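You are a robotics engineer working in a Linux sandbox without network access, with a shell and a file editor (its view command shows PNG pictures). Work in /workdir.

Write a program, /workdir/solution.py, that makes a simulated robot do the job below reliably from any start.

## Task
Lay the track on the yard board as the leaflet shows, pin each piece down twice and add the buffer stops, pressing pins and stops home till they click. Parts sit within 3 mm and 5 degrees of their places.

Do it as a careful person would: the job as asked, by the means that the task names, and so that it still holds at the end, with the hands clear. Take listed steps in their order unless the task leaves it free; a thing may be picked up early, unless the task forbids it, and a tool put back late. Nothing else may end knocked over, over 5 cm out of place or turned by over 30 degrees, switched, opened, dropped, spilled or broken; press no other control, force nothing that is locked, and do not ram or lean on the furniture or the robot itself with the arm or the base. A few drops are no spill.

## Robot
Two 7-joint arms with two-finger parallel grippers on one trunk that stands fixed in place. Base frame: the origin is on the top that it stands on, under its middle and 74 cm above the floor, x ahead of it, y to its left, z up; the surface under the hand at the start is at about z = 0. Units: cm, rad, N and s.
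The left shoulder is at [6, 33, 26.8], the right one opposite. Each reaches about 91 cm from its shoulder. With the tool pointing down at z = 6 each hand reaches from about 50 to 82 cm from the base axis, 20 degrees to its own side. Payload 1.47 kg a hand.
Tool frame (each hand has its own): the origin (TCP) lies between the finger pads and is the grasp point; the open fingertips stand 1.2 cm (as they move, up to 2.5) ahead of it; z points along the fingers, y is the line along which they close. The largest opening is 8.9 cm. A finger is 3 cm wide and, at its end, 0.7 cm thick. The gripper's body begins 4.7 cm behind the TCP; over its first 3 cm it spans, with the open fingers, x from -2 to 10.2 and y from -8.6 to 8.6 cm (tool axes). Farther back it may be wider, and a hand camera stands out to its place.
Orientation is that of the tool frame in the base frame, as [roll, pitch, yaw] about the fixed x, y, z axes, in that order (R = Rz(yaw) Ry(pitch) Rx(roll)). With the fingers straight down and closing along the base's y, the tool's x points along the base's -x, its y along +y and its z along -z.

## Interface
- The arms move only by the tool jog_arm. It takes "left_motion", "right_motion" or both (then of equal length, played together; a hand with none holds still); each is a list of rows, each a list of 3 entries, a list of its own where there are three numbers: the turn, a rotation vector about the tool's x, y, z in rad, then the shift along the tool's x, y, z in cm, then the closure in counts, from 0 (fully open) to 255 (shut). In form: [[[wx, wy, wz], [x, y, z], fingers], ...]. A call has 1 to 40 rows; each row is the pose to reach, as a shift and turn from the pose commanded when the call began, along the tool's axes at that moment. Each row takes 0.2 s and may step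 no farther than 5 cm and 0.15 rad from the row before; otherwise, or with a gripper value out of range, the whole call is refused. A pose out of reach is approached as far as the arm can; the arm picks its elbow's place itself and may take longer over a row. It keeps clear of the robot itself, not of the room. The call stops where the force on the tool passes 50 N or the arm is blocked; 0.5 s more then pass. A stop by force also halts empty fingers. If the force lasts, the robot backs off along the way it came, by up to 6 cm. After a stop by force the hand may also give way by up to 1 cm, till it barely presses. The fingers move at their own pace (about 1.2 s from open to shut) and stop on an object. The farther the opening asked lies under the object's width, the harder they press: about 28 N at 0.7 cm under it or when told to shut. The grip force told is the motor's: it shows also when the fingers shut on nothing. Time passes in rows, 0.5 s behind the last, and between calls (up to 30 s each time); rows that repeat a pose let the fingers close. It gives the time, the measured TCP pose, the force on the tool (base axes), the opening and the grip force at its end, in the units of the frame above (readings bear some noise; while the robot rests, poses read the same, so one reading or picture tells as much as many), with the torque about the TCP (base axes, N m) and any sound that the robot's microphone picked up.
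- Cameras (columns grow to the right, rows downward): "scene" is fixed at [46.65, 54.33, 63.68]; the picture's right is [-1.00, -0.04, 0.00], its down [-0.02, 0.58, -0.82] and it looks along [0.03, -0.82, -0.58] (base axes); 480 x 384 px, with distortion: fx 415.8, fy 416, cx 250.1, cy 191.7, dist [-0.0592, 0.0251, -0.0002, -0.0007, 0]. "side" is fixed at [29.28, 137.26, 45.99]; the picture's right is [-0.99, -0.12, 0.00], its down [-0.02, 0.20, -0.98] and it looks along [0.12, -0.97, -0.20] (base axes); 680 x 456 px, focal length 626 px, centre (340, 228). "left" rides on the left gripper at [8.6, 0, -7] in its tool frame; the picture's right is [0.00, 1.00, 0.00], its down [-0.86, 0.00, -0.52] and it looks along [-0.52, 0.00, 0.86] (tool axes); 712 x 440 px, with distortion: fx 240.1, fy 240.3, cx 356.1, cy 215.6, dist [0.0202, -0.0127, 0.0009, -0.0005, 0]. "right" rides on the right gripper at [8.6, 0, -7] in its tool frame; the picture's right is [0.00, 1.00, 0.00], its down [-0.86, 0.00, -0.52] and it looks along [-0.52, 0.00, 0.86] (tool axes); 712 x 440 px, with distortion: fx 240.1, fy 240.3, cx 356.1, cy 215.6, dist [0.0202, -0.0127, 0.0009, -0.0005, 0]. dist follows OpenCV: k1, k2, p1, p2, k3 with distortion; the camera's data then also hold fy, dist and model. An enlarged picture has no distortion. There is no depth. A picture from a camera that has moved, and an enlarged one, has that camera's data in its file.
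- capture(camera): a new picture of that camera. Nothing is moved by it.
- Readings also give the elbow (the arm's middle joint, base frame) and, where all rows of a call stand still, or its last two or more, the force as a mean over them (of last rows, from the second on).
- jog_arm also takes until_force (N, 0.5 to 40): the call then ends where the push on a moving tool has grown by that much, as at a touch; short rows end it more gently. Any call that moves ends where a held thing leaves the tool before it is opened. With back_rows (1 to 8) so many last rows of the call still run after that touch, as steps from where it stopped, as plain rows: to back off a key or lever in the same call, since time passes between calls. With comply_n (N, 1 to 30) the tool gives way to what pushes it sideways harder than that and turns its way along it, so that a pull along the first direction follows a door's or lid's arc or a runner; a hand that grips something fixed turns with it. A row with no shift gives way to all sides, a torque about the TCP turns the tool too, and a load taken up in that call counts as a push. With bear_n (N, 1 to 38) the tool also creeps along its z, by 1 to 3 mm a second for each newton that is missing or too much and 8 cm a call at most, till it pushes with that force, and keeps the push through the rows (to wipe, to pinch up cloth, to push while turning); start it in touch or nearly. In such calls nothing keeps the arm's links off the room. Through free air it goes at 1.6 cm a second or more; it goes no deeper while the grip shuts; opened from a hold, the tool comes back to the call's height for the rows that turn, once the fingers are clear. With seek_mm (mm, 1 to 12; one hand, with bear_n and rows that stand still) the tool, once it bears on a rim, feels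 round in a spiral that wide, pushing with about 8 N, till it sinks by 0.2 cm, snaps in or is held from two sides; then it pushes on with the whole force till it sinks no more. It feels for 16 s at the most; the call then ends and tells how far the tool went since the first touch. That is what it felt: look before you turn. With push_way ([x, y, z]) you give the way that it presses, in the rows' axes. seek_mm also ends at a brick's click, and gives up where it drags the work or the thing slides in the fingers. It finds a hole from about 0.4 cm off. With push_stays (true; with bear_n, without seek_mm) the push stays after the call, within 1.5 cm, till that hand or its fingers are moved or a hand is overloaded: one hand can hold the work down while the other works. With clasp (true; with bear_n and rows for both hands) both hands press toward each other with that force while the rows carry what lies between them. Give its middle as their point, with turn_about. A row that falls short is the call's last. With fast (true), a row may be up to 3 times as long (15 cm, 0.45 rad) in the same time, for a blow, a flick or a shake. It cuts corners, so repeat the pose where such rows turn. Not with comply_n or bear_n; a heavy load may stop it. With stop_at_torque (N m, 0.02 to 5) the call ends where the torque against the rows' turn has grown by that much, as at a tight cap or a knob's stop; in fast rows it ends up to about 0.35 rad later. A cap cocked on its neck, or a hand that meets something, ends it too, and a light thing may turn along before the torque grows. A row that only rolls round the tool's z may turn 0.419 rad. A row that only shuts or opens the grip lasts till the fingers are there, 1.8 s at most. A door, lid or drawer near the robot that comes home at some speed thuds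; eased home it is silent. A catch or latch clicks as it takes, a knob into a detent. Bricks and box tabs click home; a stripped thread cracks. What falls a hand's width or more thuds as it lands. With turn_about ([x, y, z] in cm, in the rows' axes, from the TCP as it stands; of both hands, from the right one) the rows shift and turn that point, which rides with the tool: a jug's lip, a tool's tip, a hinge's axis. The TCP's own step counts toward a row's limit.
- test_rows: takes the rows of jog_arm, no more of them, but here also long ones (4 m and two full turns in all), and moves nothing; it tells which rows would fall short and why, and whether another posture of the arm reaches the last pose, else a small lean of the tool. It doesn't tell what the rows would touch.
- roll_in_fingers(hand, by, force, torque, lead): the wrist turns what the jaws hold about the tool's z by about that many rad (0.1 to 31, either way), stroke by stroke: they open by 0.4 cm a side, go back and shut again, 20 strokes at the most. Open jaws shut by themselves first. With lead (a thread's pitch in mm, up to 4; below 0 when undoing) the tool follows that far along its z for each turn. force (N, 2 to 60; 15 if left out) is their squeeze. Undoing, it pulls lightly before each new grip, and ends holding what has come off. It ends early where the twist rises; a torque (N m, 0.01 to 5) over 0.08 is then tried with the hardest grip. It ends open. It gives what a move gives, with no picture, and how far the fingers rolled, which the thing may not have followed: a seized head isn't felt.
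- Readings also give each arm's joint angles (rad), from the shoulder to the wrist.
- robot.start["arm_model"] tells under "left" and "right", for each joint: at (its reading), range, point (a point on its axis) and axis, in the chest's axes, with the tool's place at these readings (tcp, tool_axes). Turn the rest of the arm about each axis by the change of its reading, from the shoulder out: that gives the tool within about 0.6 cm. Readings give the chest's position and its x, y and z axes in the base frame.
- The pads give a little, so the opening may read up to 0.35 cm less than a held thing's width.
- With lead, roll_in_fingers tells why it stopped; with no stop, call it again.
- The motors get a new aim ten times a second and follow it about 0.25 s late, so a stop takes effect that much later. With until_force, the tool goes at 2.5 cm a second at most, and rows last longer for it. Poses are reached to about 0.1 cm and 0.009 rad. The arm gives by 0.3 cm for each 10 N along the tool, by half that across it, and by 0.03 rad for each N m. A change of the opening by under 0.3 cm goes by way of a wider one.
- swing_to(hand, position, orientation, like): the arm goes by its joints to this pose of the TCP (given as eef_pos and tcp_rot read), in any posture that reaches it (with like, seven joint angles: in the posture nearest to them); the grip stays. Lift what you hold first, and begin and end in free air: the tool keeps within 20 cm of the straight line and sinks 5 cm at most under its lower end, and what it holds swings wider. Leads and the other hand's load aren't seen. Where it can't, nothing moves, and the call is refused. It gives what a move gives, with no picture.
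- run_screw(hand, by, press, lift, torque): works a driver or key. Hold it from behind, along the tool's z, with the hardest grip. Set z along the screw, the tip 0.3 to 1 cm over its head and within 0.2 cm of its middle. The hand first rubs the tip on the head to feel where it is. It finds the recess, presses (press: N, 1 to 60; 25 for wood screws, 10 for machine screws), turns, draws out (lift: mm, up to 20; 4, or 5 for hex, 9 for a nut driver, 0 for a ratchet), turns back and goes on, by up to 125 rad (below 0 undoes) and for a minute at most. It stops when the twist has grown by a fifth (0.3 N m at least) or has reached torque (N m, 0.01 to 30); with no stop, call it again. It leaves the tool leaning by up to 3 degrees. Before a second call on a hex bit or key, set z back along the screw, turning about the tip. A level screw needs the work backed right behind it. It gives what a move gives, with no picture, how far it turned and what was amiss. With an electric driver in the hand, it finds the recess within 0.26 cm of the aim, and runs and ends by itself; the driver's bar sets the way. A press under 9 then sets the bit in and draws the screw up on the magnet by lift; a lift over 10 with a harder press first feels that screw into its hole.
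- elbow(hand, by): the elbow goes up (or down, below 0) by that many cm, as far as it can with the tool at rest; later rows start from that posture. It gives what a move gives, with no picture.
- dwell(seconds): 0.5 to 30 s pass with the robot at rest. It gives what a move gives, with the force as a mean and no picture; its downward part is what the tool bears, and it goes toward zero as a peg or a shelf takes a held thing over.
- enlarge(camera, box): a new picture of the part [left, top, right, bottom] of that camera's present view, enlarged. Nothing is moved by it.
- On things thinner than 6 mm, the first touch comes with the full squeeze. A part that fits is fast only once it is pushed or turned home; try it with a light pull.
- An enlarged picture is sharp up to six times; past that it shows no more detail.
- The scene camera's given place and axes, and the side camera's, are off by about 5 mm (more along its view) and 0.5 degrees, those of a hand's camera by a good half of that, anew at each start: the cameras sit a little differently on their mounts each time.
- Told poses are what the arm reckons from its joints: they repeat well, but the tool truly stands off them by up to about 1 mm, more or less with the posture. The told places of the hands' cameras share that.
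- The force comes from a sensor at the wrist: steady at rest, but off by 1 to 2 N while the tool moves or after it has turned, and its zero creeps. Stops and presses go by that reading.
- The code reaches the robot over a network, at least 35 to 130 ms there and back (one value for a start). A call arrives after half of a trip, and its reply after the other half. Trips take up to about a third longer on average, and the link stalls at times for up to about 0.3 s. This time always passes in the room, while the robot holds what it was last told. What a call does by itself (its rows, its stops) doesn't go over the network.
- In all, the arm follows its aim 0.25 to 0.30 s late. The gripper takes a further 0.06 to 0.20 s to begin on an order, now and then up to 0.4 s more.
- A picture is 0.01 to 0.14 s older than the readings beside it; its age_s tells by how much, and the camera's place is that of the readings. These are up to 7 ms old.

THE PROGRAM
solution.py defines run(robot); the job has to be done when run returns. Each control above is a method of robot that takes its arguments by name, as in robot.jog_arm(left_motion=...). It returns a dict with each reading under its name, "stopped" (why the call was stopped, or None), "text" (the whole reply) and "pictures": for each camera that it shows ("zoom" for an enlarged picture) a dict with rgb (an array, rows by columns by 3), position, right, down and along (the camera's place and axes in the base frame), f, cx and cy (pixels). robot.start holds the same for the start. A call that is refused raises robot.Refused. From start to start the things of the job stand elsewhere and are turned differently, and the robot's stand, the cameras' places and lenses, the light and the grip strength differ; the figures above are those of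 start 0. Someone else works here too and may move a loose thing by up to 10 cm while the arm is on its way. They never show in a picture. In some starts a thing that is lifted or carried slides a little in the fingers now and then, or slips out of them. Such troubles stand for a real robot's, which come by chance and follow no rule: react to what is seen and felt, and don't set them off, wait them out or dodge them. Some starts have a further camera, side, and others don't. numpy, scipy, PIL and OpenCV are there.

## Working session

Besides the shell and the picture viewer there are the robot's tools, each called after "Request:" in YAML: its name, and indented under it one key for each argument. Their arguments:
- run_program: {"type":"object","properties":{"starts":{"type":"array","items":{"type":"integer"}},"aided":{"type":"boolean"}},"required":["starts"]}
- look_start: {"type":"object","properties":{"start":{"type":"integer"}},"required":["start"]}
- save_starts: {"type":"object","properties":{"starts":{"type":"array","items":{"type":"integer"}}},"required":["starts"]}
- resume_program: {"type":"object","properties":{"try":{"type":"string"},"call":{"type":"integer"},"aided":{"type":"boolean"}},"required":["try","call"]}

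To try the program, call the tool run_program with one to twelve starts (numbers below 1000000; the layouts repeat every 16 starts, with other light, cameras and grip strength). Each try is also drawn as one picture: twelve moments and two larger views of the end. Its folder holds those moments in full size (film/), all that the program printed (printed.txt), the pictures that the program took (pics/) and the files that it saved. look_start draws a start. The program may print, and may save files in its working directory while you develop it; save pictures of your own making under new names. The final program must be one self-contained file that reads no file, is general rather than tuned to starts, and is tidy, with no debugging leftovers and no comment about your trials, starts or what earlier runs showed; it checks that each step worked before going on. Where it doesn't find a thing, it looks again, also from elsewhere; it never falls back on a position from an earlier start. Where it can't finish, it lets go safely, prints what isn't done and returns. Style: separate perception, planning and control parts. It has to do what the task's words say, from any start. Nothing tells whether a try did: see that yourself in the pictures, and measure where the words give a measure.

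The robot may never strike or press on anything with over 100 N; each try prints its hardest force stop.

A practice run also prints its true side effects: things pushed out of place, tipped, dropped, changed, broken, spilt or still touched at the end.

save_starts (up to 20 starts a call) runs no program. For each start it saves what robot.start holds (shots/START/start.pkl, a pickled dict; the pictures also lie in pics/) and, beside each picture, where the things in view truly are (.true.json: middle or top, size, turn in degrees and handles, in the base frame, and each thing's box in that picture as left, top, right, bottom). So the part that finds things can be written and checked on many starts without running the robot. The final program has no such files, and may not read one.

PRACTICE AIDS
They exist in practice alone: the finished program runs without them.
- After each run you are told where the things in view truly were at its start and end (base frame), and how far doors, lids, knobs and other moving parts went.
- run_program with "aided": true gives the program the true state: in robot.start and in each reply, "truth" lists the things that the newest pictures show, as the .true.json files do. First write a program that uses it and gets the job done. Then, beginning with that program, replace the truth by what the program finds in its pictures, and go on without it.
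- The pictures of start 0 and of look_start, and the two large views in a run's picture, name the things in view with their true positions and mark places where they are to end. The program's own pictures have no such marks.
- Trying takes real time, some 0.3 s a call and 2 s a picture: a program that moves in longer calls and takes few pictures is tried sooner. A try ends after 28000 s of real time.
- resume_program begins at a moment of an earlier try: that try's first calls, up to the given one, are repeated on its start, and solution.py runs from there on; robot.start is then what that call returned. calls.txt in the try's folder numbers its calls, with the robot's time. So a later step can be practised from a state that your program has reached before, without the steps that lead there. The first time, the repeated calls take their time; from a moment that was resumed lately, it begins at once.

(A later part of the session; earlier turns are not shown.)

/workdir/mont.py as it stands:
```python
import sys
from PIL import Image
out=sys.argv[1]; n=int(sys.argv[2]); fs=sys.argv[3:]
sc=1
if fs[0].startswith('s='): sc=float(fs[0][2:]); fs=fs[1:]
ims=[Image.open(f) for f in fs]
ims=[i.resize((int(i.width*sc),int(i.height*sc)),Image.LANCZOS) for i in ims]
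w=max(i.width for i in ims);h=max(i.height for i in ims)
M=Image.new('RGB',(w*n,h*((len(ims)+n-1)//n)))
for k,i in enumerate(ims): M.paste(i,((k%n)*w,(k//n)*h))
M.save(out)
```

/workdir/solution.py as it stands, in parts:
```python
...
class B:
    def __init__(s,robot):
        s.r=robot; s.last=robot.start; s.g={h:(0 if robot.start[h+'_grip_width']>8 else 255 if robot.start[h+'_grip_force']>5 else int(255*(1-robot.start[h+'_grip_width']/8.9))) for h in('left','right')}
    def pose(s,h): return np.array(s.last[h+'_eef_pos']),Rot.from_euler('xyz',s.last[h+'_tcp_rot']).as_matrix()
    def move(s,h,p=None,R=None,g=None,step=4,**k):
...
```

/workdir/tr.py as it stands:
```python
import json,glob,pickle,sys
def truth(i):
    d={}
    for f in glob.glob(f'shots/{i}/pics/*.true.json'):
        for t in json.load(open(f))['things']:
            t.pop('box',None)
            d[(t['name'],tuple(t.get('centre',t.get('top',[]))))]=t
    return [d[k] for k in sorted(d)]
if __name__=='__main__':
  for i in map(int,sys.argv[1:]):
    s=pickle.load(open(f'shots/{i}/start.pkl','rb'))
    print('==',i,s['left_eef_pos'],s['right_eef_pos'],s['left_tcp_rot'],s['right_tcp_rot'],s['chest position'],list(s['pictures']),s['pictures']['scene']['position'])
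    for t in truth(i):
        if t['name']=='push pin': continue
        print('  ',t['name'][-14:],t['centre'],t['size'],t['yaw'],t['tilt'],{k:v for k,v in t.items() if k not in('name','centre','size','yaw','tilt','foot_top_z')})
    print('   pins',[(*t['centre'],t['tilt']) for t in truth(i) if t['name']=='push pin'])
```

```bash
cd /workdir; python3 tr.py 16 31 44 100 1005 | grep -E "==|pins|board" | cut -c1-250; cat > util.py <<'E'
import numpy as np, json, cv2, pickle, glob
from PIL import Image
np.set_printoptions(precision=3,suppress=True,linewidth=160)
def load(f):
    d=json.load(open(f.replace('.png','.json')))
    d={k:(np.array(v) if isinstance(v,list) else v) for k,v in d.items()}
    d['rgb']=np.array(Image.open(f).convert('RGB')); return d
def proj(c,P):
    P=np.asarray(P,float); A=np.c_[c['right'],c['down'],c['along']]
    v=(P-c['position'])@A; z=np.maximum(v[...,2],1e-3); x=v[...,0]/z; y=v[...,1]/z
    if 'dist' in c:
        k1,k2,p1,p2,k3=c['dist']; r=np.minimum(x*x+y*y,4); s=1+k1*r+k2*r*r
        x,y=x*s+2*p1*x*y+p2*(r+2*x*x),y*s+p1*(r+2*y*y)+2*p2*x*y
    return np.stack([c['f']*x+c['cx'],c.get('fy',c['f'])*y+c['cy']],-1)
def ortho(c,o,ex,ey,W,H,res):
    i,j=np.meshgrid(np.arange(W),np.arange(H)); P=np.array(o)+res*(i[...,None]*np.array(ex)+j[...,None]*np.array(ey))
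    m=proj(c,P).astype(np.float32); return cv2.remap(c['rgb'],m[...,0],m[...,1],cv2.INTER_LINEAR)
def save(f,a): Image.fromarray(np.asarray(a).astype(np.uint8)).save(f)
def start(i): return pickle.load(open(f'shots/{i}/start.pkl','rb'))
def lastrun(): return sorted(glob.glob('runs/*'))[-1]
E
python3 -c "
from util import *
u=np.array([-.7071,.7071,0]);v=np.array([-.7071,-.7071,0])
ims=[]
for i,B in ((0,[47.4,-41.7,0]),(9,[47.4,-41.7,0]),(4,[43.9,-31.1,0]),(5,[47.4,-41.7,0])):
    im=ortho(start(i)['pictures']['scene'],np.array(B)-70*u+70*v,u,-v,800,550,.2)
    for k in range(0,800,50): im[:,k]=im[:,k]*.6+100*(k==350)
    for k in range(0,550,50): im[k]=im[k]*.6+100*(k==350)
    ims.append(im)
save('v/a.png',np.vstack([np.hstack(ims[:2]),np.hstack(ims[2:])]))
"; python3 mont.py v/b.png 2 shots/{1,4,5,15}/pics/000_side.png
```

```text
== 16 [46.02, -4.86, 22.29] [38.33, -54.16, 29.01] [-3.14, 0.0, -3.14] [-3.141, 0.0, 3.141] [0.0, -0.01, 26.79] ['scene', 'right', 'left', 'side'] [122.83 -41.41  79.96]
   yard board [47.4, -41.7, 1.6] [57.0, 16.0, 3.2] 135.0 0 {}
   pins [(17.7, -7.6, 0.6, 90), (27.0, -3.3, 0.6, 92), (28.8, 7.6, 0.6, 90), (30.7, -13.1, 0.6, 90), (41.4, -3.1, 1.2, 90), (42.8, 1.2, 0.6, 90), (45.7, -26.2, 1.6, 180), (45.8, -9.1, 1.2, 90), (54.6, -31.5, 1.2, 90), (60.0, -15.0, 0.6, 90)]
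== 31 [45.96, -5.07, 22.4] [42.63, -47.85, 25.54] [-3.14, -0.002, 3.141] [3.141, 0.0, -3.14] [-0.01, 0.0, 26.8] ['scene', 'right', 'left', 'side'] [126.12 -37.98  73.63]
   yard board [47.0, -41.6, 1.6] [57.0, 16.0, 3.2] -43.0 0 {}
   pins [(16.4, -6.0, 0.6, 90), (18.0, -14.3, 0.6, 90), (18.8, 0.9, 0.6, 90), (24.0, 9.6, 0.6, 90), (24.9, -11.0, 0.6, 90), (28.2, -14.2, 0.6, 90), (28.9, 12.6, 0.6, 90), (32.0, 4.4, 1.2, 90), (37.9, 4.5, 0.6, 90), (53.2, -30.9, 0.6, 90)]
== 44 [46.24, -1.87, 35.22] [43.38, -47.19, 27.52] [-3.142, 0.002, -3.141] [-3.142, 0.0, -3.14] [-0.0, -0.01, 26.79] ['scene', 'right', 'left', 'side'] [114.23 -43.39  88.68]
   yard board [47.4, -41.7, 1.6] [57.0, 16.0, 3.2] 135.0 0 {}
   pins [(21.1, -4.6, 0.6, 90), (24.7, 6.1, 0.6, 90), (30.2, -4.3, 2.5, 0), (36.6, -13.9, 2.5, 0), (39.1, -0.5, 1.5, 90), (39.9, -3.4, 1.2, 90), (45.7, 0.1, 0.6, 90), (47.6, -2.1, 0.6, 90), (48.3, -24.7, 1.2, 90), (49.5, -28.1, 1.2, 90)]
== 100 [46.24, -0.74, 31.99] [48.81, -42.28, 29.22] [3.141, -0.002, 3.14] [3.142, 0.0, -3.14] [-0.0, -0.01, 26.82] ['scene', 'right', 'left', 'side'] [118.16 -31.18  84.64]
   yard board [43.9, -31.1, 1.6] [57.0, 16.0, 3.2] 135.0 0 {}
   pins [(10.7, 0.6, 0.6, 90), (17.0, 12.4, 0.6, 90), (26.3, 10.0, 0.6, 92), (35.3, 16.1, 0.6, 90), (37.2, 13.3, 0.6, 90), (45.4, 4.7, 1.6, 180), (48.9, -2.3, 1.2, 90), (56.5, -11.0, 1.3, 95), (59.8, -7.8, 0.6, 90), (61.7, -11.2, 0.6, 90)]
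== 1005 [50.58, 2.95, 26.33] [36.42, -28.53, 33.89] [-3.141, 0.0, -3.14] [3.142, 0.0, -3.14] [0.0, -0.0, 26.82] ['scene', 'right', 'left', 'side'] [135.08 -14.97  67.85]
   yard board [43.9, -31.1, 1.6] [57.0, 16.0, 3.2] 135.0 0 {}
   pins [(20.2, 1.0, 0.6, 90), (22.7, 9.2, 0.6, 90), (24.0, 14.8, 0.6, 90), (26.8, 15.6, 0.6, 90), (35.4, 5.5, 1.2, 90), (36.6, 15.9, 0.6, 90), (42.1, 7.5, 0.6, 90), (52.8, -2.8, 0.6, 67), (55.2, -4.5, 0.6, 90), (62.3, -8.0, 0.6, 90)]
```

View /workdir/v/a.png

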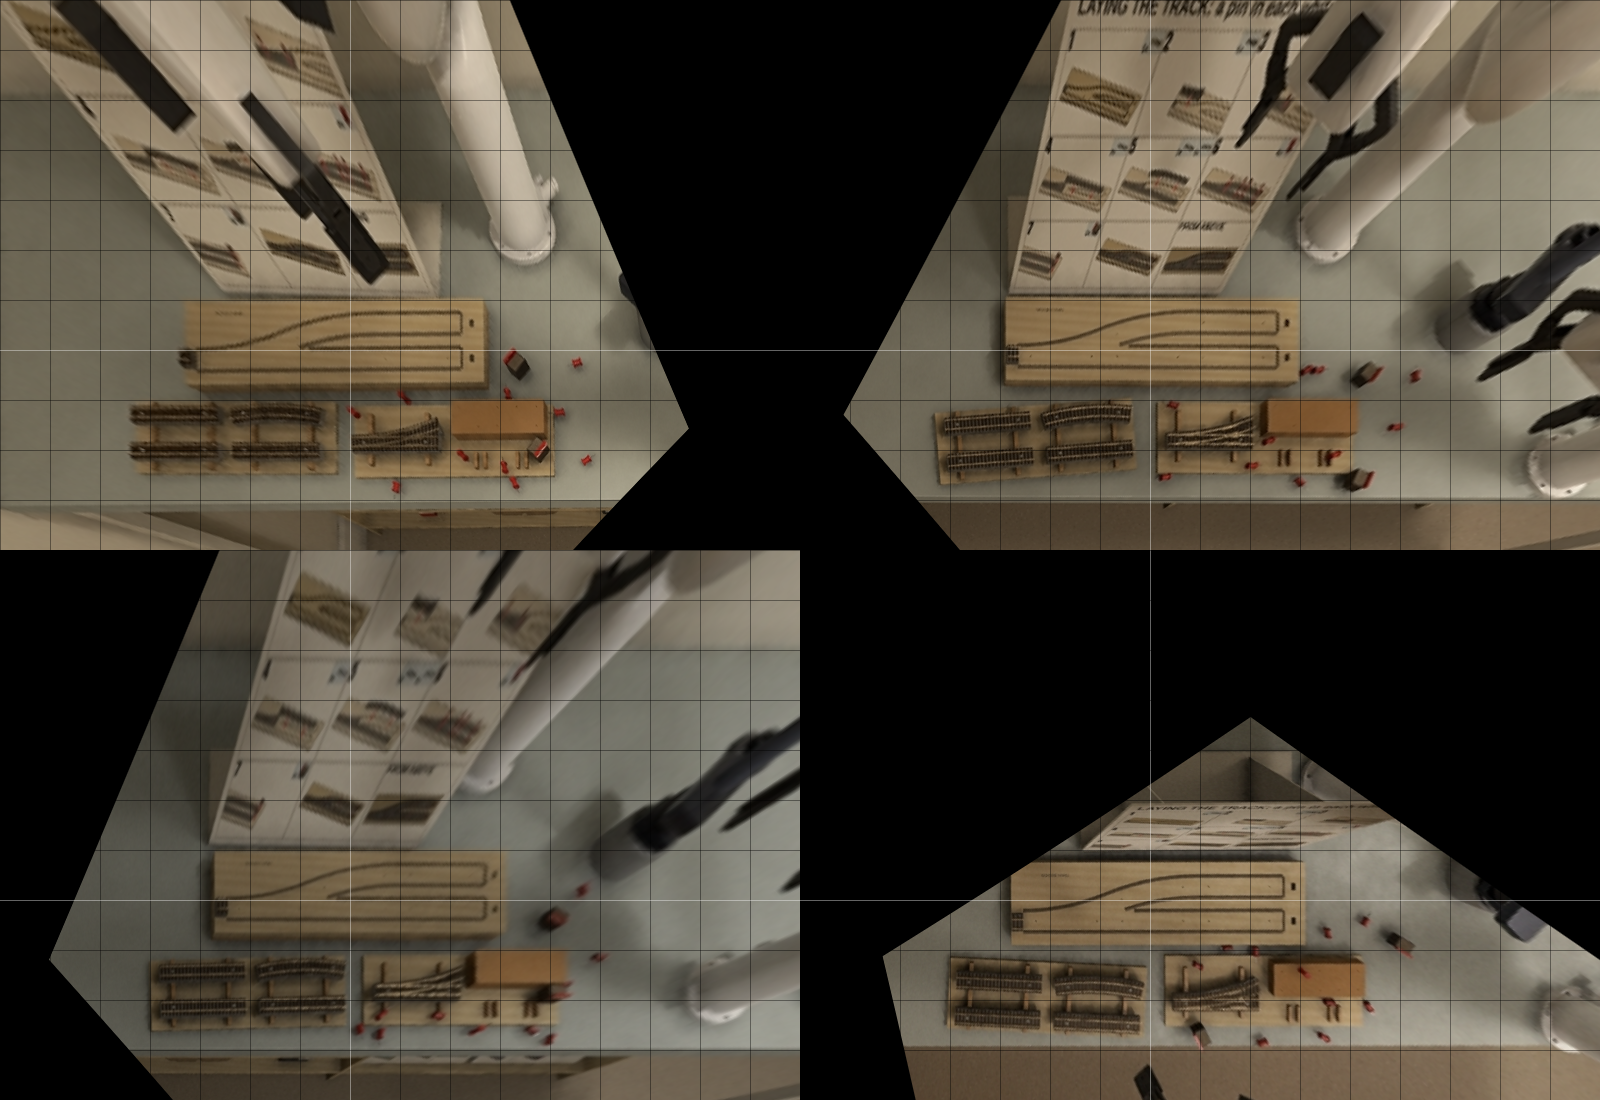

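View /workdir/v/b.png

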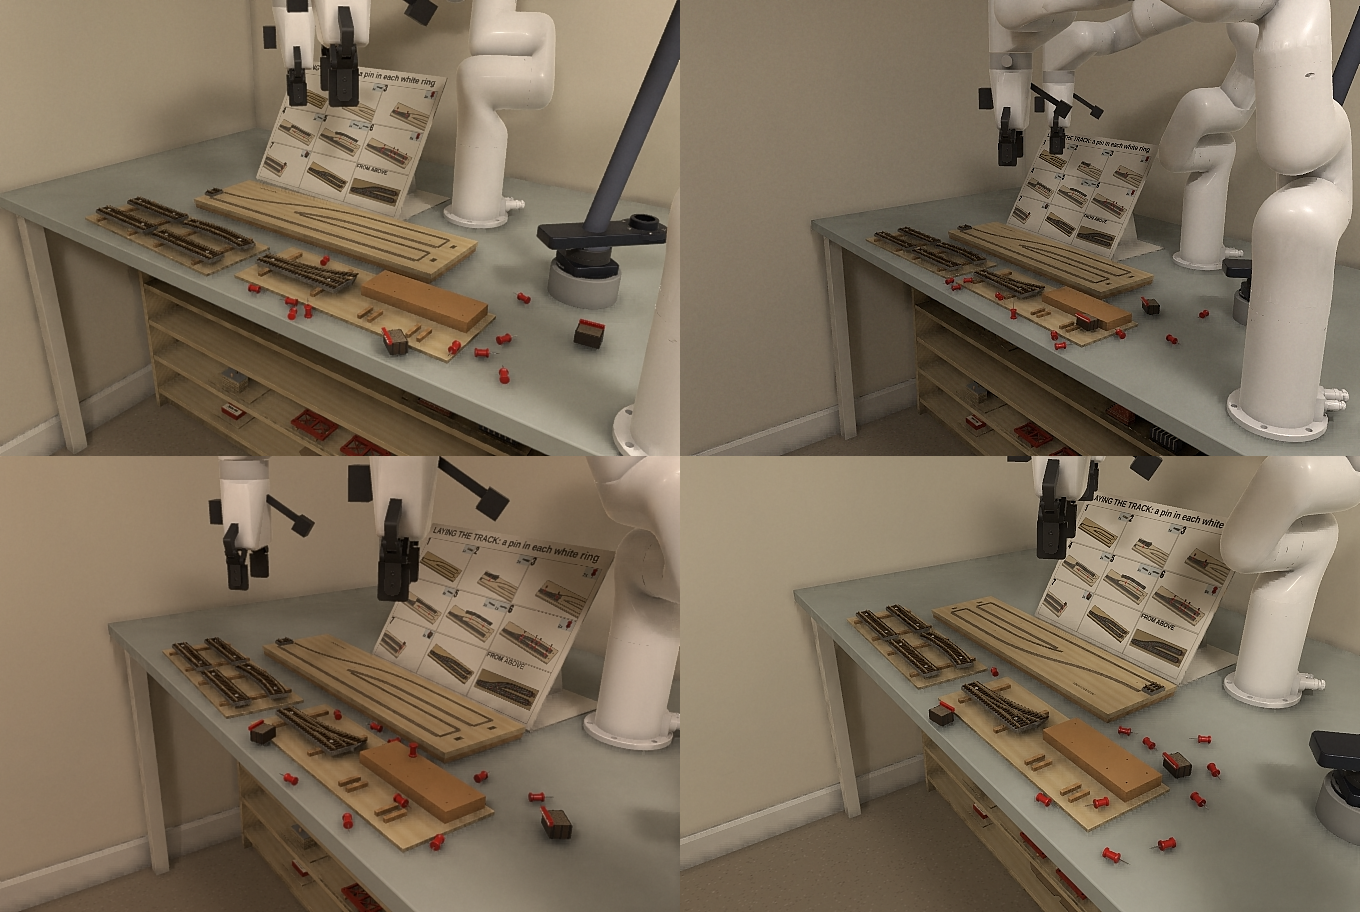

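```bash
cd /workdir; cat > src/a_geom.py <<'E'
"""Lay the yard's track as the leaflet shows, pin it down and add the buffer stops.

Units are cm, rad and N. Poses are 4 x 4 matrices, in the base frame unless a name says otherwise.
The file has five parts: geometry, perception, planning, control and the job itself.
"""
import cv2
import numpy as np
from scipy import ndimage
from scipy.optimize import least_squares
from scipy.spatial.transform import Rotation

# ======================================================================================
# Geometry
# ======================================================================================

DEG = np.pi / 180
EX, EY, EZ = np.eye(3)


def unit(v):
    v = np.asarray(v, float)
    return v / np.maximum(np.linalg.norm(v, axis=-1, keepdims=True), 1e-12)


def norm(v):
    return np.linalg.norm(v, axis=-1)


def rot(vector):
    return Rotation.from_rotvec(vector).as_matrix()


def rotvec(matrix):
    return Rotation.from_matrix(matrix).as_rotvec()


def pose(position=(0, 0, 0), axes=None):
    T = np.eye(4)
    T[:3, 3] = position
    if axes is not None:
        T[:3, :3] = axes
    return T


def turn(vector):
    return pose(axes=rot(vector))


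def nudge(six):
    """The pose of a shift (first three numbers) and a rotation vector (last three)."""
    return pose(six[:3], rot(six[3:6]))


def flat_pose(x, y, z, yaw):
    return pose((x, y, z), rot(yaw * EZ))


def inv(T):
    return pose(-T[:3, :3].T @ T[:3, 3], T[:3, :3].T)


def apply(T, points):
    return np.asarray(points, float) @ T[:3, :3].T + T[:3, 3]


def raised(T, height):
    return pose(height * EZ) @ T


def backed(T, distance):
    return T @ pose(-distance * EZ)


def heading(angle):
    return np.array([np.cos(angle), np.sin(angle), 0.0])


def bearing(v):
    return float(np.arctan2(v[1], v[0]))


def angle_between(a, b):
    return float(np.arccos(np.clip(unit(a) @ unit(b), -1, 1)))


def axes_from(z, x):
    """Axes with the given z, and x as near to the given one as can be."""
    z = unit(z)
    y = unit(np.cross(z, x))
    return np.column_stack([np.cross(y, z), y, z])


def pointing_down(yaw, tilt=0.0):
    """Tool axes with the camera's side toward yaw and the fingers tilted toward that side."""
    return axes_from(-EZ, heading(yaw)) @ rot(tilt * EY)


def pose_gap(A, B):
    """Distance and angle between two poses."""
    return float(norm(A[:3, 3] - B[:3, 3])), float(norm(rotvec(A[:3, :3].T @ B[:3, :3])))


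E
cat > src/d_kin.py <<'E'
class ArmModel:
    """Forward and inverse kinematics of one arm, for many postures at once."""

    def __init__(self, start, side):
        model = start["arm_model"][side]
        chest = pose(start["chest position"], np.array(start["chest axes"]).T)
        self.side = side
        self.zero = np.array(model["at"])
        self.low, self.high = np.array(model["range"]).T
        self.points = apply(chest, model["point"])
        self.axes = unit(np.array(model["axis"]) @ chest[:3, :3].T)
        tool_axes = Rotation.from_euler("xyz", start[side + "_tcp_rot"]).as_matrix()
        self.tool = pose(start[side + "_eef_pos"], tool_axes)
        self.skews = np.array([np.cross(np.eye(3), axis) for axis in self.axes])
        self.shoulder = self.points[0]

    def forward(self, postures):
        """Tool poses, and each joint's point and axis, for an array of postures."""
        change = np.atleast_2d(postures) - self.zero
        count = len(change)
        R, t = np.tile(np.eye(3), (count, 1, 1)), np.zeros((count, 3))
        points, axes = np.empty((count, 7, 3)), np.empty((count, 7, 3))
        for j, skew in enumerate(self.skews):
            points[:, j] = R @ self.points[j] + t
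            axes[:, j] = R @ self.axes[j]
            angle = change[:, j, None, None]
            R = R @ (np.eye(3) + np.sin(angle) * skew + (1 - np.cos(angle)) * (skew @ skew))
            t = points[:, j] - R @ self.points[j]
        tools = np.tile(np.eye(4), (count, 1, 1))
        tools[:, :3, :3] = R @ self.tool[:3, :3]
        tools[:, :3, 3] = R @ self.tool[:3, 3] + t
        return tools, points, axes

    def jacobian(self, postures):
        """Tool poses and Jacobians; lengths count in units of 30 cm so that they weigh like angles."""
        tools, points, axes = self.forward(postures)
        linear = np.cross(axes, tools[:, None, :3, 3] - points) / 30
        return tools, np.concatenate([linear, axes], axis=2).transpose(0, 2, 1)

    def solve(self, targets, seeds, rounds=40):
        """Postures for the target poses, each found from its seed, and which of them get there."""
        q = np.array(seeds, float)
        targets = np.broadcast_to(targets, (len(q), 4, 4))
        busy = np.arange(len(q))
        for _ in range(rounds):
            tools, J = self.jacobian(q[busy])
            error = np.hstack([(targets[busy, :3, 3] - tools[:, :3, 3]) / 30,
                               rotvec(targets[busy, :3, :3] @ tools[:, :3, :3].transpose(0, 2, 1))])
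            far = norm(error) > 1e-3
            busy, J, error = busy[far], J[far], error[far]
            if not len(busy):
                break
            Jt = J.transpose(0, 2, 1)
            step = (Jt @ np.linalg.solve(J @ Jt + 0.002 * np.eye(6), error[..., None]))[..., 0]
            step *= np.minimum(1, 0.5 / np.maximum(np.abs(step).max(axis=1, keepdims=True), 1e-9))
            moved = q[busy] + step
            moved[:, 6] = (moved[:, 6] + np.pi) % (2 * np.pi) - np.pi
            moved[:, :6] = np.clip(moved[:, :6], self.low[:6], self.high[:6])
            q[busy] = moved
        reached = self.margin(q) >= 0
        reached[busy] = False
        return q, reached

    def seeds(self, target):
        """Postures from which to search: elbow upright or leaning either way, wrist plain or turned."""
        wrist = backed(target, 24)[:3, 3]
        sense = np.sign(self.axes[0][2])
        facing = bearing(np.cross(self.axes[1], EZ))
        swivel = self.zero[0] + sense * (bearing(wrist - self.shoulder) - facing)
        swivel = (swivel + np.pi) % (2 * np.pi) - np.pi
        return np.array([[swivel - lean, -0.2, lean, 2.0, twist, 1.3, 0.0]
                         for lean in (0.0, -0.7, 0.7) for twist in (0.0, -1.3, 1.3)])

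    def margin(self, postures):
        return np.minimum(postures - self.low, self.high - postures).min(axis=-1)

    def dexterity(self, postures):
        return np.linalg.svd(self.jacobian(postures)[1], compute_uv=False)[:, -1]


E
cat > exp/base2.py <<'E'
import time,pickle
np.set_printoptions(precision=3,suppress=True,linewidth=200)
LOG=open('log.txt','w')
def log(*a): print(*a,file=LOG,flush=True)
MOUNT=pose([8.6,0,-7],np.array([[0,1,0],[-.8556,0,-.5177],[-.5177,0,.8556]]).T)
class B:
    def __init__(s,robot,start=None):
        s.r=robot; s.last=robot.start; H=('left','right')
        s.g={h:(0 if robot.start[h+'_grip_width']>8 else 255 if robot.start[h+'_grip_force']>5 else int(255*(1-robot.start[h+'_grip_width']/8.9))) for h in H}
        s.m={h:ArmModel(start or robot.start,h) for h in H}; s.cmd={h:s.pose(h) for h in H}
    def pose(s,h): return pose(s.last[h+'_eef_pos'],Rotation.from_euler('xyz',s.last[h+'_tcp_rot']).as_matrix())
    def rep(s,h,what,t):
        Q=s.pose(h);T=s.cmd[h]
        log(what,h,'t',s.last['time'],Q[:3,3],'err',Q[:3,3]-T[:3,3],(rotvec(Q[:3,:3]@T[:3,:3].T)/DEG).round(2),'F',s.last[h+'_force'],'w',s.last[h+'_grip_width'],s.last[h+'_grip_force'],s.last['stopped'],[l for l in s.last['text'].split('\n') if not l.startswith(('left_','right_','time','chest')) and 'joints allow' not in l],'%.1fs'%(time.time()-t))
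    def swing(s,h,T):
        m=s.m[h]; q,ok=m.solve(T,m.seeds(T)); q=q[ok]
        if not len(q): log('no ik',T[:3,3]); return False
        q=q[np.argmin(np.abs(q[:,2])+.3*np.abs(q[:,4])+5*np.maximum(0,.3-m.margin(q)))]
        t=time.time()
        try: s.last=s.r.swing_to(hand=h,position=T[:3,3].tolist(),orientation=Rotation.from_matrix(T[:3,:3]).as_euler('xyz').tolist(),like=q.tolist())
        except s.r.Refused as e: log('refused',e); return False
        s.cmd[h]=T; s.rep(h,'swing',t); log('   q',q,np.array(s.last[h+'_joint angles'])-q, 'fk',pose_gap(m.forward(np.array(s.last[h+'_joint angles']))[0][0],s.pose(h))); return True
    def move(s,h,T=None,g=None,step=4,hold=0,**k):
        T=s.cmd[h] if T is None else T
        if g is not None: s.g[h]=g
        D=inv(s.cmd[h])@T; d=D[:3,3]; w=rotvec(D[:3,:3])
        n=min(40,int(max(1,np.ceil(np.linalg.norm(d)/step),np.ceil(np.linalg.norm(w)/.14))))
        rows=[[(w*i/n).tolist(),(d*i/n).tolist(),s.g[h]] for i in range(1,n+1)]; rows+=rows[-1:]*hold
        t=time.time()
        s.last=s.r.jog_arm(**{h+'_motion':rows},**k); s.cmd[h]=T
        s.rep(h,'jog',t)
        if s.last['stopped'] or k: s.cmd[h]=s.pose(h)
        return s.last
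    def shift(s,h,d,**k): return s.move(h,pose(d)@s.cmd[h],**k)
    def view(s,h,c,dist,yaw,tilt=31.2):
        R=pointing_down(yaw*DEG,tilt*DEG); A=R@MOUNT[:3,:3]
        return s.swing(h,pose(np.array(c)-dist*unit(A@[0,-.3,1])-R@MOUNT[:3,3],R))
    def zoom(s,cam,P,half):
        c=s.r.start['pictures'].get(cam) or dict(f=240,cx=356,cy=218)
        if cam in('left','right'):
            C=s.pose(cam)@MOUNT; pos=C[:3,3]; A=C[:3,:3]; W,H=712,440
        else:
            pos=c['position']; A=np.c_[c['right'],c['down'],c['along']]; H,W=c['rgb'].shape[:2]
        v=A.T@(np.array(P)-pos); u=c['cx']+c['f']*v[0]/v[2]; w=c['cy']+c['f']*v[1]/v[2]
        hh=half*c['f']/v[2]; hw=hh*W/H
        u=np.clip(u,hw,W-hw); w=np.clip(w,hh,H-hh)
        return s.r.enlarge(camera=cam,box=[int(u-hw),int(w-hh),int(u+hw),int(w+hh)])['pictures']['zoom']
E
cat > exp/e2.py <<'E'
def run(robot):
    b=B(robot)
    b.swing('left',pose([30,30,25],pointing_down(200*DEG)))
    b.swing('right',pose([45,-25,20],pointing_down(-45*DEG)))
    b.move('right'); b.move('right',hold=4)
    for d in ([1,0,0],[.05,0,0],[.05,0,0],[-.05,0,0],[-.05,0,0],[-.05,0,0],[-.05,0,0],[-.05,0,0],[-1,0,0],[0,1,0],[0,.03,0],[0,-.03,0],[0,-.05,0],[0,-.05,0],[0,-.05,0],[0,-.05,0],[0,-1,0],[0,0,-1],[0,0,-1],[0,0,-.05],[0,0,.05],[0,0,.05],[0,0,.05],[0,0,2]):
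        log(d); b.shift('right',d)
    b.move('right',g=200);b.move('right',g=0,hold=3)
    for c in ([27.5,-15,1.5],[33.5,3,1.5]):
      for yaw,tilt in ((0,45),(-90,15),(90,15),(180,15),(0,10),(-90,-20),(-160,-20),(-30,-20)):
        if b.view('right',c,27,yaw,tilt): b.zoom('right',c,3.8)
    log('into leaflet test')
    try: log(robot.test_rows(right_motion=[[[0,0,0],[0,0,1],0]]))
    except Exception as e: log(e)
E
cat src/a_geom.py src/d_kin.py exp/base2.py exp/e2.py > solution.py
```

```text
(no output)
```

Request:
run_program:
  starts: [12]
  aided: true

```text
start 12: the program ran to its end; ended at 87 s after 63 calls; force stops 0; side effects: none; picture: runs/006_start12/film.png
truly, at the start (base frame, cm): yard board middle [47.4, -41.7, 1.6], turned 135.0 degrees; ballasted track point middle [51.8, -20.9, 1.8], turned 135.0 degrees; ballasted straight track middle [85.4, -48.5, 1.8], turned 131.0 degrees; ballasted straight track middle [72.7, -33.8, 1.8], turned 131.0 degrees; ballasted curved track middle [67.4, -38.4, 1.8], turned 131.0 degrees; ballasted straight track middle [80.2, -53.1, 1.8], turned 131.0 degrees; push pin middle [47.6, -2.1, 0.6], turned 67.0 degrees; push pin middle [45.7, 0.1, 0.6], turned -64.0 degrees; push pin middle [49.5, -28.1, 1.2], turned 53.0 degrees; push pin middle [30.2, -4.3, 2.5], turned 18.0 degrees; push pin middle [21.1, -4.6, 0.6], turned -48.0 degrees; push pin middle [24.7, 6.1, 0.6], turned -10.0 degrees; push pin middle [48.3, -24.7, 1.2], turned -31.0 degrees; push pin middle [36.6, -13.9, 2.5], turned -117.0 degrees; push pin middle [39.1, -0.5, 1.5], turned 135.0 degrees; push pin middle [39.9, -3.4, 1.2], turned -11.0 degrees
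truly, at the end (base frame, cm): yard board middle [47.4, -41.7, 1.6], turned 135.0 degrees; ballasted track point middle [51.8, -20.9, 1.8], turned 135.0 degrees; ballasted straight track middle [85.4, -48.5, 1.8], turned 131.0 degrees; ballasted straight track middle [72.7, -33.8, 1.8], turned 131.0 degrees; ballasted curved track middle [67.4, -38.4, 1.8], turned 131.0 degrees; ballasted straight track middle [80.2, -53.1, 1.8], turned 131.0 degrees; push pin middle [47.6, -2.1, 0.6], turned 67.0 degrees; push pin middle [45.7, 0.1, 0.6], turned -64.0 degrees; push pin middle [49.5, -28.1, 1.2], turned 53.0 degrees; push pin middle [30.2, -4.3, 2.5], turned 18.0 degrees; push pin middle [21.1, -4.6, 0.6], turned -48.0 degrees; push pin middle [24.7, 6.1, 0.6], turned -10.0 degrees; push pin middle [48.3, -24.7, 1.2], turned -31.0 degrees; push pin middle [36.6, -13.9, 2.5], turned -117.0 degrees; push pin middle [39.1, -0.5, 1.5], turned 135.0 degrees; push pin middle [39.9, -3.4, 1.2], turned -11.0 degrees
```

```bash
cd /workdir; d=$(ls -d runs/* | tail -1); ls $d; cat $(find $d -name log.txt) | cut -c1-200 | sed 's/right //; s/None \[\]//'; ls $d/pics | grep png | xargs
```

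```text
calls.txt
film
film.png
log.txt
pics
printed.txt
solution.py
swing left t 2.2 [29.98 29.99 24.95] err [-0.02 -0.01 -0.05] [ 0.14 -0.13  0.03] F [0.1, 0.1, 0.1] w 8.87 0.1  2.6s
   q [ 0.082 -0.849  0.033  2.654  0.025  1.336 -2.695] [ 0.045 -0.003 -0.031  0.002 -0.027 -0.003  0.032] fk (0.09411922661019603, 0.002550547394862964)
swing t 4.7 [ 45.01 -24.96  19.94] err [ 0.01  0.04 -0.06] [-0.15 -0.02 -0.09] F [-0.8, 7.0, 2.3] w 8.87 0.1  3.1s
   q [ 0.189 -0.207  0.013  2.345  0.003  1.002  0.986] [-0.011  0.003  0.013 -0.001 -0.     0.     0.004] fk (0.014329702011314747, 0.0016765947298808077)
jog t 5.5 [ 45.02 -25.    19.98] err [ 0.02  0.   -0.02] [-0.1   0.02 -0.32] F [-0.8, 7.0, 2.3] w 8.87 0.0  0.9s
jog t 7.1 [ 45.02 -25.    19.97] err [ 0.02  0.   -0.03] [-0.1   0.02 -0.32] F [-0.9, 6.9, 2.4] w 8.87 0.1  2.3s
[1, 0, 0]
jog t 7.9 [ 46.02 -24.98  19.99] err [ 0.02  0.02 -0.01] [-0.1   0.02 -0.32] F [-0.8, 6.9, 2.4] w 8.87 0.0  1.0s
[0.05, 0, 0]
jog t 8.7 [ 46.   -24.98  19.98] err [-0.05  0.02 -0.02] [-0.1   0.02 -0.32] F [-1.1, 6.9, 2.4] w 8.87 0.1  0.7s
[0.05, 0, 0]
jog t 9.5 [ 46.1  -24.96  19.99] err [ 0.    0.04 -0.01] [-0.1   0.02 -0.32] F [-1.0, 7.1, 2.4] w 8.87 0.1  0.8s
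[-0.05, 0, 0]
jog t 10.3 [ 46.09 -24.96  19.99] err [ 0.04  0.04 -0.01] [-0.1   0.02 -0.32] F [-1.1, 7.0, 2.4] w 8.87 0.0  0.8s
[-0.05, 0, 0]
jog t 11.1 [ 45.99 -24.97  19.95] err [-0.01  0.03 -0.05] [-0.1   0.02 -0.32] F [-1.0, 7.1, 2.3] w 8.87 0.1  0.7s
[-0.05, 0, 0]
jog t 11.9 [ 45.99 -24.97  19.95] err [ 0.04  0.03 -0.05] [-0.1   0.02 -0.32] F [-1.0, 7.2, 2.3] w 8.87 0.0  1.4s
[-0.05, 0, 0]
jog t 12.7 [ 45.9  -24.98  19.96] err [-0.    0.02 -0.04] [-0.1   0.02 -0.32] F [-1.1, 7.1, 2.3] w 8.87 0.0  0.8s
[-0.05, 0, 0]
jog t 13.5 [ 45.79 -25.    19.95] err [-0.06  0.   -0.05] [-0.1   0.02 -0.32] F [-1.0, 7.1, 2.4] w 8.87 0.1  0.8s
[-1, 0, 0]
jog t 14.3 [ 44.83 -25.02  19.94] err [-0.02 -0.02 -0.06] [-0.06 -0.02 -0.32] F [-0.9, 6.8, 2.3] w 8.87 0.0  0.9s
[0, 1, 0]
jog t 15.1 [ 44.84 -24.    20.06] err [-0.01  0.    0.06] [-0.06 -0.1   0.08] F [-1.0, 6.8, 2.5] w 8.87 0.2  1.0s
[0, 0.03, 0]
jog t 15.9 [ 44.84 -24.01  20.05] err [-0.01 -0.04  0.05] [ 0.02 -0.02  0.08] F [-1.0, 6.9, 2.4] w 8.87 0.0  0.9s
[0, -0.03, 0]
jog t 16.7 [ 44.85 -24.01  20.05] err [-0.   -0.01  0.05] [-0.06 -0.1   0.08] F [-1.0, 6.9, 2.5] w 8.87 0.0  0.8s
[0, -0.05, 0]
jog t 17.5 [ 44.85 -24.01  20.05] err [-0.    0.04  0.05] [-0.06 -0.1   0.08] F [-1.0, 6.9, 2.3] w 8.87 0.1  1.6s
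[0, -0.05, 0]
jog t 18.3 [ 44.84 -24.15  20.05] err [-0.01 -0.05  0.05] [ 0.02 -0.02  0.08] F [-0.9, 7.0, 2.3] w 8.87 0.0  0.9s
[0, -0.05, 0]
jog t 19.0 [ 44.84 -24.13  20.06] err [-0.01  0.02  0.06] [-0.06 -0.1   0.08] F [-1.1, 7.1, 2.4] w 8.87 0.2  0.8s
[0, -0.05, 0]
jog t 19.8 [ 44.86 -24.23  20.03] err [ 0.01 -0.03  0.03] [ 0.02 -0.02  0.08] F [-1.1, 7.2, 2.4] w 8.87 0.2  0.9s
[0, -1, 0]
jog t 20.6 [ 44.78 -25.2   20.02] err [-0.07  0.    0.02] [ 0.02 -0.02  0.08] F [-1.2, 7.0, 2.5] w 8.87 0.1  0.8s
[0, 0, -1]
jog t 21.4 [ 44.86 -25.24  18.99] err [ 0.01 -0.04 -0.01] [-0.06  0.06  0.08] F [-1.1, 7.2, 2.5] w 8.87 0.1  0.8s
[0, 0, -1]
jog t 22.3 [ 44.81 -25.24  17.97] err [-0.04 -0.04 -0.03] [-0.06  0.06  0.08] F [-1.0, 7.1, 2.4] w 8.87 0.1  1.2s
[0, 0, -0.05]
jog t 23.1 [ 44.8  -25.25  17.99] err [-0.05 -0.05  0.04] [-0.06 -0.1   0.08] F [-1.0, 7.0, 2.4] w 8.87 0.0  1.2s
[0, 0, 0.05]
jog t 23.9 [ 44.8  -25.25  17.99] err [-0.05 -0.05 -0.01] [ 0.02 -0.02  0.08] F [-1.0, 7.1, 2.4] w 8.87 0.1  0.9s
[0, 0, 0.05]
jog t 24.7 [ 44.81 -25.25  17.99] err [-0.04 -0.05 -0.06] [ 0.02 -0.02  0.08] F [-1.0, 7.0, 2.5] w 8.87 0.1  0.7s
[0, 0, 0.05]
jog t 25.5 [ 44.81 -25.26  18.09] err [-0.04 -0.06 -0.01] [-0.06 -0.1   0.08] F [-1.0, 7.0, 2.3] w 8.87 0.0  0.7s
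[0, 0, 2]
jog t 26.3 [ 44.86 -25.21  20.17] err [ 0.01 -0.01  0.07] [-0.06 -0.1   0.08] F [-0.9, 6.9, 2.8] w 8.87 0.1  0.7s
jog t 28.1 [ 44.85 -25.21  20.14] err [-0.   -0.01  0.04] [-0.06 -0.1   0.08] F [-1.0, 6.9, 2.3] w 1.9 0.0  1.7s
jog t 30.5 [ 44.85 -25.21  20.13] err [-0.   -0.01  0.03] [-0.06 -0.1   0.08] F [-1.0, 6.9, 2.3] w 8.84 0.1  2.6s
swing t 33.3 [ 12.67 -14.95  13.71] err [ 0.014  0.05  -0.018] [-0.02  0.02 -0.02] F [-3.2, 6.5, -0.3] w 8.84 0.1  2.1s
   q [ 2.025 -0.765  0.042  3.049 -0.671  1.343  2.372] [-0.075 -0.001  0.078  0.004  0.039 -0.032 -0.037] fk (0.08106462955596729, 0.003570978679333636)
swing t 35.4 [27.59 -8.24 19.46] err [ 0.09   0.019 -0.052] [-0.01 -0.09 -0.16] F [-1.1, 5.3, 0.9] w 8.84 0.1  1.9s
   q [ 0.896 -0.272  0.057  2.396 -0.145  1.235  2.583] [-0.041  0.001  0.036 -0.001  0.009 -0.003 -0.007] fk (0.0465426102263366, 0.0017609011765720144)
swing t 40.7 [ 27.46 -21.78  19.53] err [-0.04  -0.039  0.018] [-0.22  0.31 -0.14] F [-1.8, 4.7, 1.3] w 8.84 0.1  5.4s
   q [ 0.218 -0.923  0.04   2.875  0.316  1.145 -1.452] [ 0.021  0.003 -0.019 -0.002 -0.021 -0.002  0.019] fk (0.05155701951939571, 0.002186464136630028)
swing t 43.0 [ 34.3  -15.02  19.51] err [ 0.059 -0.02  -0.002] [0.09 0.07 0.3 ] F [-0.6, -0.7, 0.0] w 8.84 0.1  1.9s
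   q [ 0.542 -0.23  -0.051  2.354  0.117  1.253 -2.698] [-0.004  0.001  0.    -0.003  0.002  0.    -0.007] fk (0.08162471648130913, 0.004107745115115596)
swing t 48.0 [ 22.35 -15.    20.06] err [-0.004  0.     0.029] [ 0.2   0.09 -0.08] F [-1.5, 7.3, 1.9] w 8.84 0.1  4.8s
   q [ 0.873 -0.951  0.076  2.873 -0.086  1.113  0.955] [ 0.005 -0.002 -0.006  0.    -0.003  0.002  0.001] fk (0.046373738534579864, 0.0034545079252543626)
swing t 49.6 [ 27.53 -19.81  20.17] err [ 0.03  -0.001  0.049] [-0.   -0.03 -0.2 ] F [-0.6, 4.7, 2.8] w 8.84 0.1  1.4s
   q [ 0.206 -0.923  0.061  2.874  0.427  1.137  1.644] [-0.018  0.001  0.014 -0.003  0.013  0.004 -0.01 ] fk (0.07484300442572484, 0.001083691782176018)
swing t 54.5 [ 24.59 -17.12  19.63] err [ 1.609 -0.475 -0.491] [ 18.41  13.95 -68.62] F [-1.1, 3.4, 0.3] w 8.84 0.1 stopped (right hand): the arm was blocked (upper arm on something outside); th
   q [ 0.93  -1.251  0.002  3.037 -0.214  1.072 -2.484] [-0.171  0.164 -0.    -0.066  0.139 -0.037  1.037] fk (0.09001098252902691, 0.002476674823109161)
swing t 57.9 [ 31.69 -17.43  20.11] err [ 0.025 -0.026 -0.011] [ 0.19  0.15 -0.05] F [-0.1, 7.0, 3.9] w 8.84 0.0 None ['hardest press of base, trunk or arm so far: 50 N', 'stops so far: 1'] 3.2s
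   q [ 0.344 -0.378  0.005  2.483  0.28   1.276  0.759] [-0.033  0.004  0.026 -0.003  0.011  0.005 -0.014] fk (0.05669610116583131, 0.0004820213802131812)
swing t 60.5 [18.6   3.   13.68] err [-0.056  0.    -0.048] [-0.23 -0.21 -0.06] F [-3.3, 6.5, -0.2] w 8.84 0.1 None ['hardest press of base, trunk or arm so far: 50 N', 'stops so far: 1'] 2.4s
   q [ 1.616 -0.085 -0.006  2.544 -0.987  1.012  2.303] [-0.061  0.003  0.065 -0.001  0.004  0.002 -0.001] fk (0.05989590468122236, 0.0012435425493815065)
swing t 62.3 [33.48  9.73 19.5 ] err [-0.02  -0.011 -0.012] [-0.13 -0.03  0.05] F [-1.4, 5.3, 0.7] w 8.84 0.0 None ['hardest press of base, trunk or arm so far: 50 N', 'stops so far: 1'] 1.4s
   q [ 0.986  0.338  0.084  1.674 -0.157  1.364  2.689] [ 0.025  0.001 -0.03  -0.002  0.009  0.001 -0.006] fk (0.05186857267164536, 0.002406053109067689)
swing t 67.3 [33.53 -3.7  19.51] err [ 0.03   0.041 -0.002] [-0.1  -0.03 -0.11] F [-1.7, 4.6, 1.2] w 8.84 0.1 None ['hardest press of base, trunk or arm so far: 50 N', 'stops so far: 1'] 4.4s
   q [ 0.706 -0.307  0.028  2.51   0.29   0.783 -1.028] [ 0.017  0.002 -0.014 -0.002 -0.011 -0.003  0.012] fk (0.04803086560079117, 0.0017157373248117443)
swing t 69.8 [40.27  3.05 19.46] err [ 0.029  0.05  -0.052] [-0.03 -0.22  0.21] F [-0.9, -0.9, -0.1] w 8.84 0.1 None ['hardest press of base, trunk or arm so far: 50 N', 'stops so far: 1'] 3.2s
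   q [ 0.824  0.271 -0.104  1.775  0.207  1.303 -2.495] [-0.086 -0.002  0.099  0.002 -0.027 -0.008  0.017] fk (0.031504225154505294, 0.001747917309353145)
swing t 74.8 [28.37  3.   20.01] err [ 0.016  0.    -0.021] [-0.03  0.03 -0.01] F [-1.6, 7.4, 2.0] w 8.84 0.1 None ['hardest press of base, trunk or arm so far: 50 N', 'stops so far: 1'] 4.9s
   q [ 1.074 -0.178  0.009  2.342 -0.195  0.903  1.198] [-0.069  0.002  0.066  0.     0.017 -0.001 -0.013] fk (0.08670481046858151, 0.0026079272721058165)
swing t 76.6 [33.5  -1.84 20.11] err [ 0.    -0.031 -0.011] [-0.12 -0.02 -0.31] F [-0.4, 5.0, 3.1] w 8.84 0.0 None ['hardest press of base, trunk or arm so far: 50 N', 'stops so far: 1'] 1.7s
   q [ 0.649 -0.302  0.099  2.509  0.427  0.736  2.028] [ 0.002  0.    -0.001  0.001 -0.003 -0.001  0.007] fk (0.030177076300944513, 0.0016246807191680039)
swing t 82.2 [29.02  1.38 20.13] err [0.039 0.025 0.009] [0.14 0.18 0.16] F [0.4, -0.6, -0.9] w 8.84 0.1 None ['hardest press of base, trunk or arm so far: 50 N', 'stops so far: 1'] 5.2s
   q [ 1.166 -0.325 -0.098  2.537 -0.407  0.703 -2.138] [ 0.026 -0.001 -0.028 -0.001 -0.007 -0.001 -0.   ] fk (0.03850435904622959, 0.0016979459674924232)
swing t 86.7 [37.65  0.6  20.1 ] err [-0.015  0.004 -0.021] [-0.17  0.09 -0.24] F [-0.2, 7.1, 3.9] w 8.84 0.0 None ['hardest press of base, trunk or arm so far: 50 N', 'stops so far: 1'] 4.7s
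   q [0.619 0.093 0.048 2.015 0.344 1.188 1.037] [-0.017  0.003  0.017 -0.003 -0.002  0.002  0.007] fk (0.07555572644140986, 0.0016056933429779696)
into leaflet test
{'stopped': None, 'text': 'every row is in reach', 'every row is in reach': '', 'truth': [{'name': 'yard board', 'centre': [47.4, -41.7, 1.6], 'size': [57.0, 16.0, 3.2], 'yaw': 135.0, 'tilt': 0, 'foot
000_left.png 000_right.png 000_scene.png 000_side.png 038_zoom.png 040_zoom.png 043_zoom.png 045_zoom.png 048_zoom.png 050_zoom.png 053_zoom.png 055_zoom.png 058_zoom.png 060_zoom.png 063_zoom.png 065_zoom.png 068_zoom.png 070_zoom.png 073_zoom.png 075_zoom.png
```

```bash
cd /workdir; python3 -c "
from util import *
fs=sorted(glob.glob('runs/006_start12/pics/*zoom.png'))
ims=[load(f)['rgb'][40:400,166:546] for f in fs]
save('v/a.png',np.vstack([np.hstack(ims[i:i+4]) for i in range(0,16,4)]))
"
```

```text
(no output)
```

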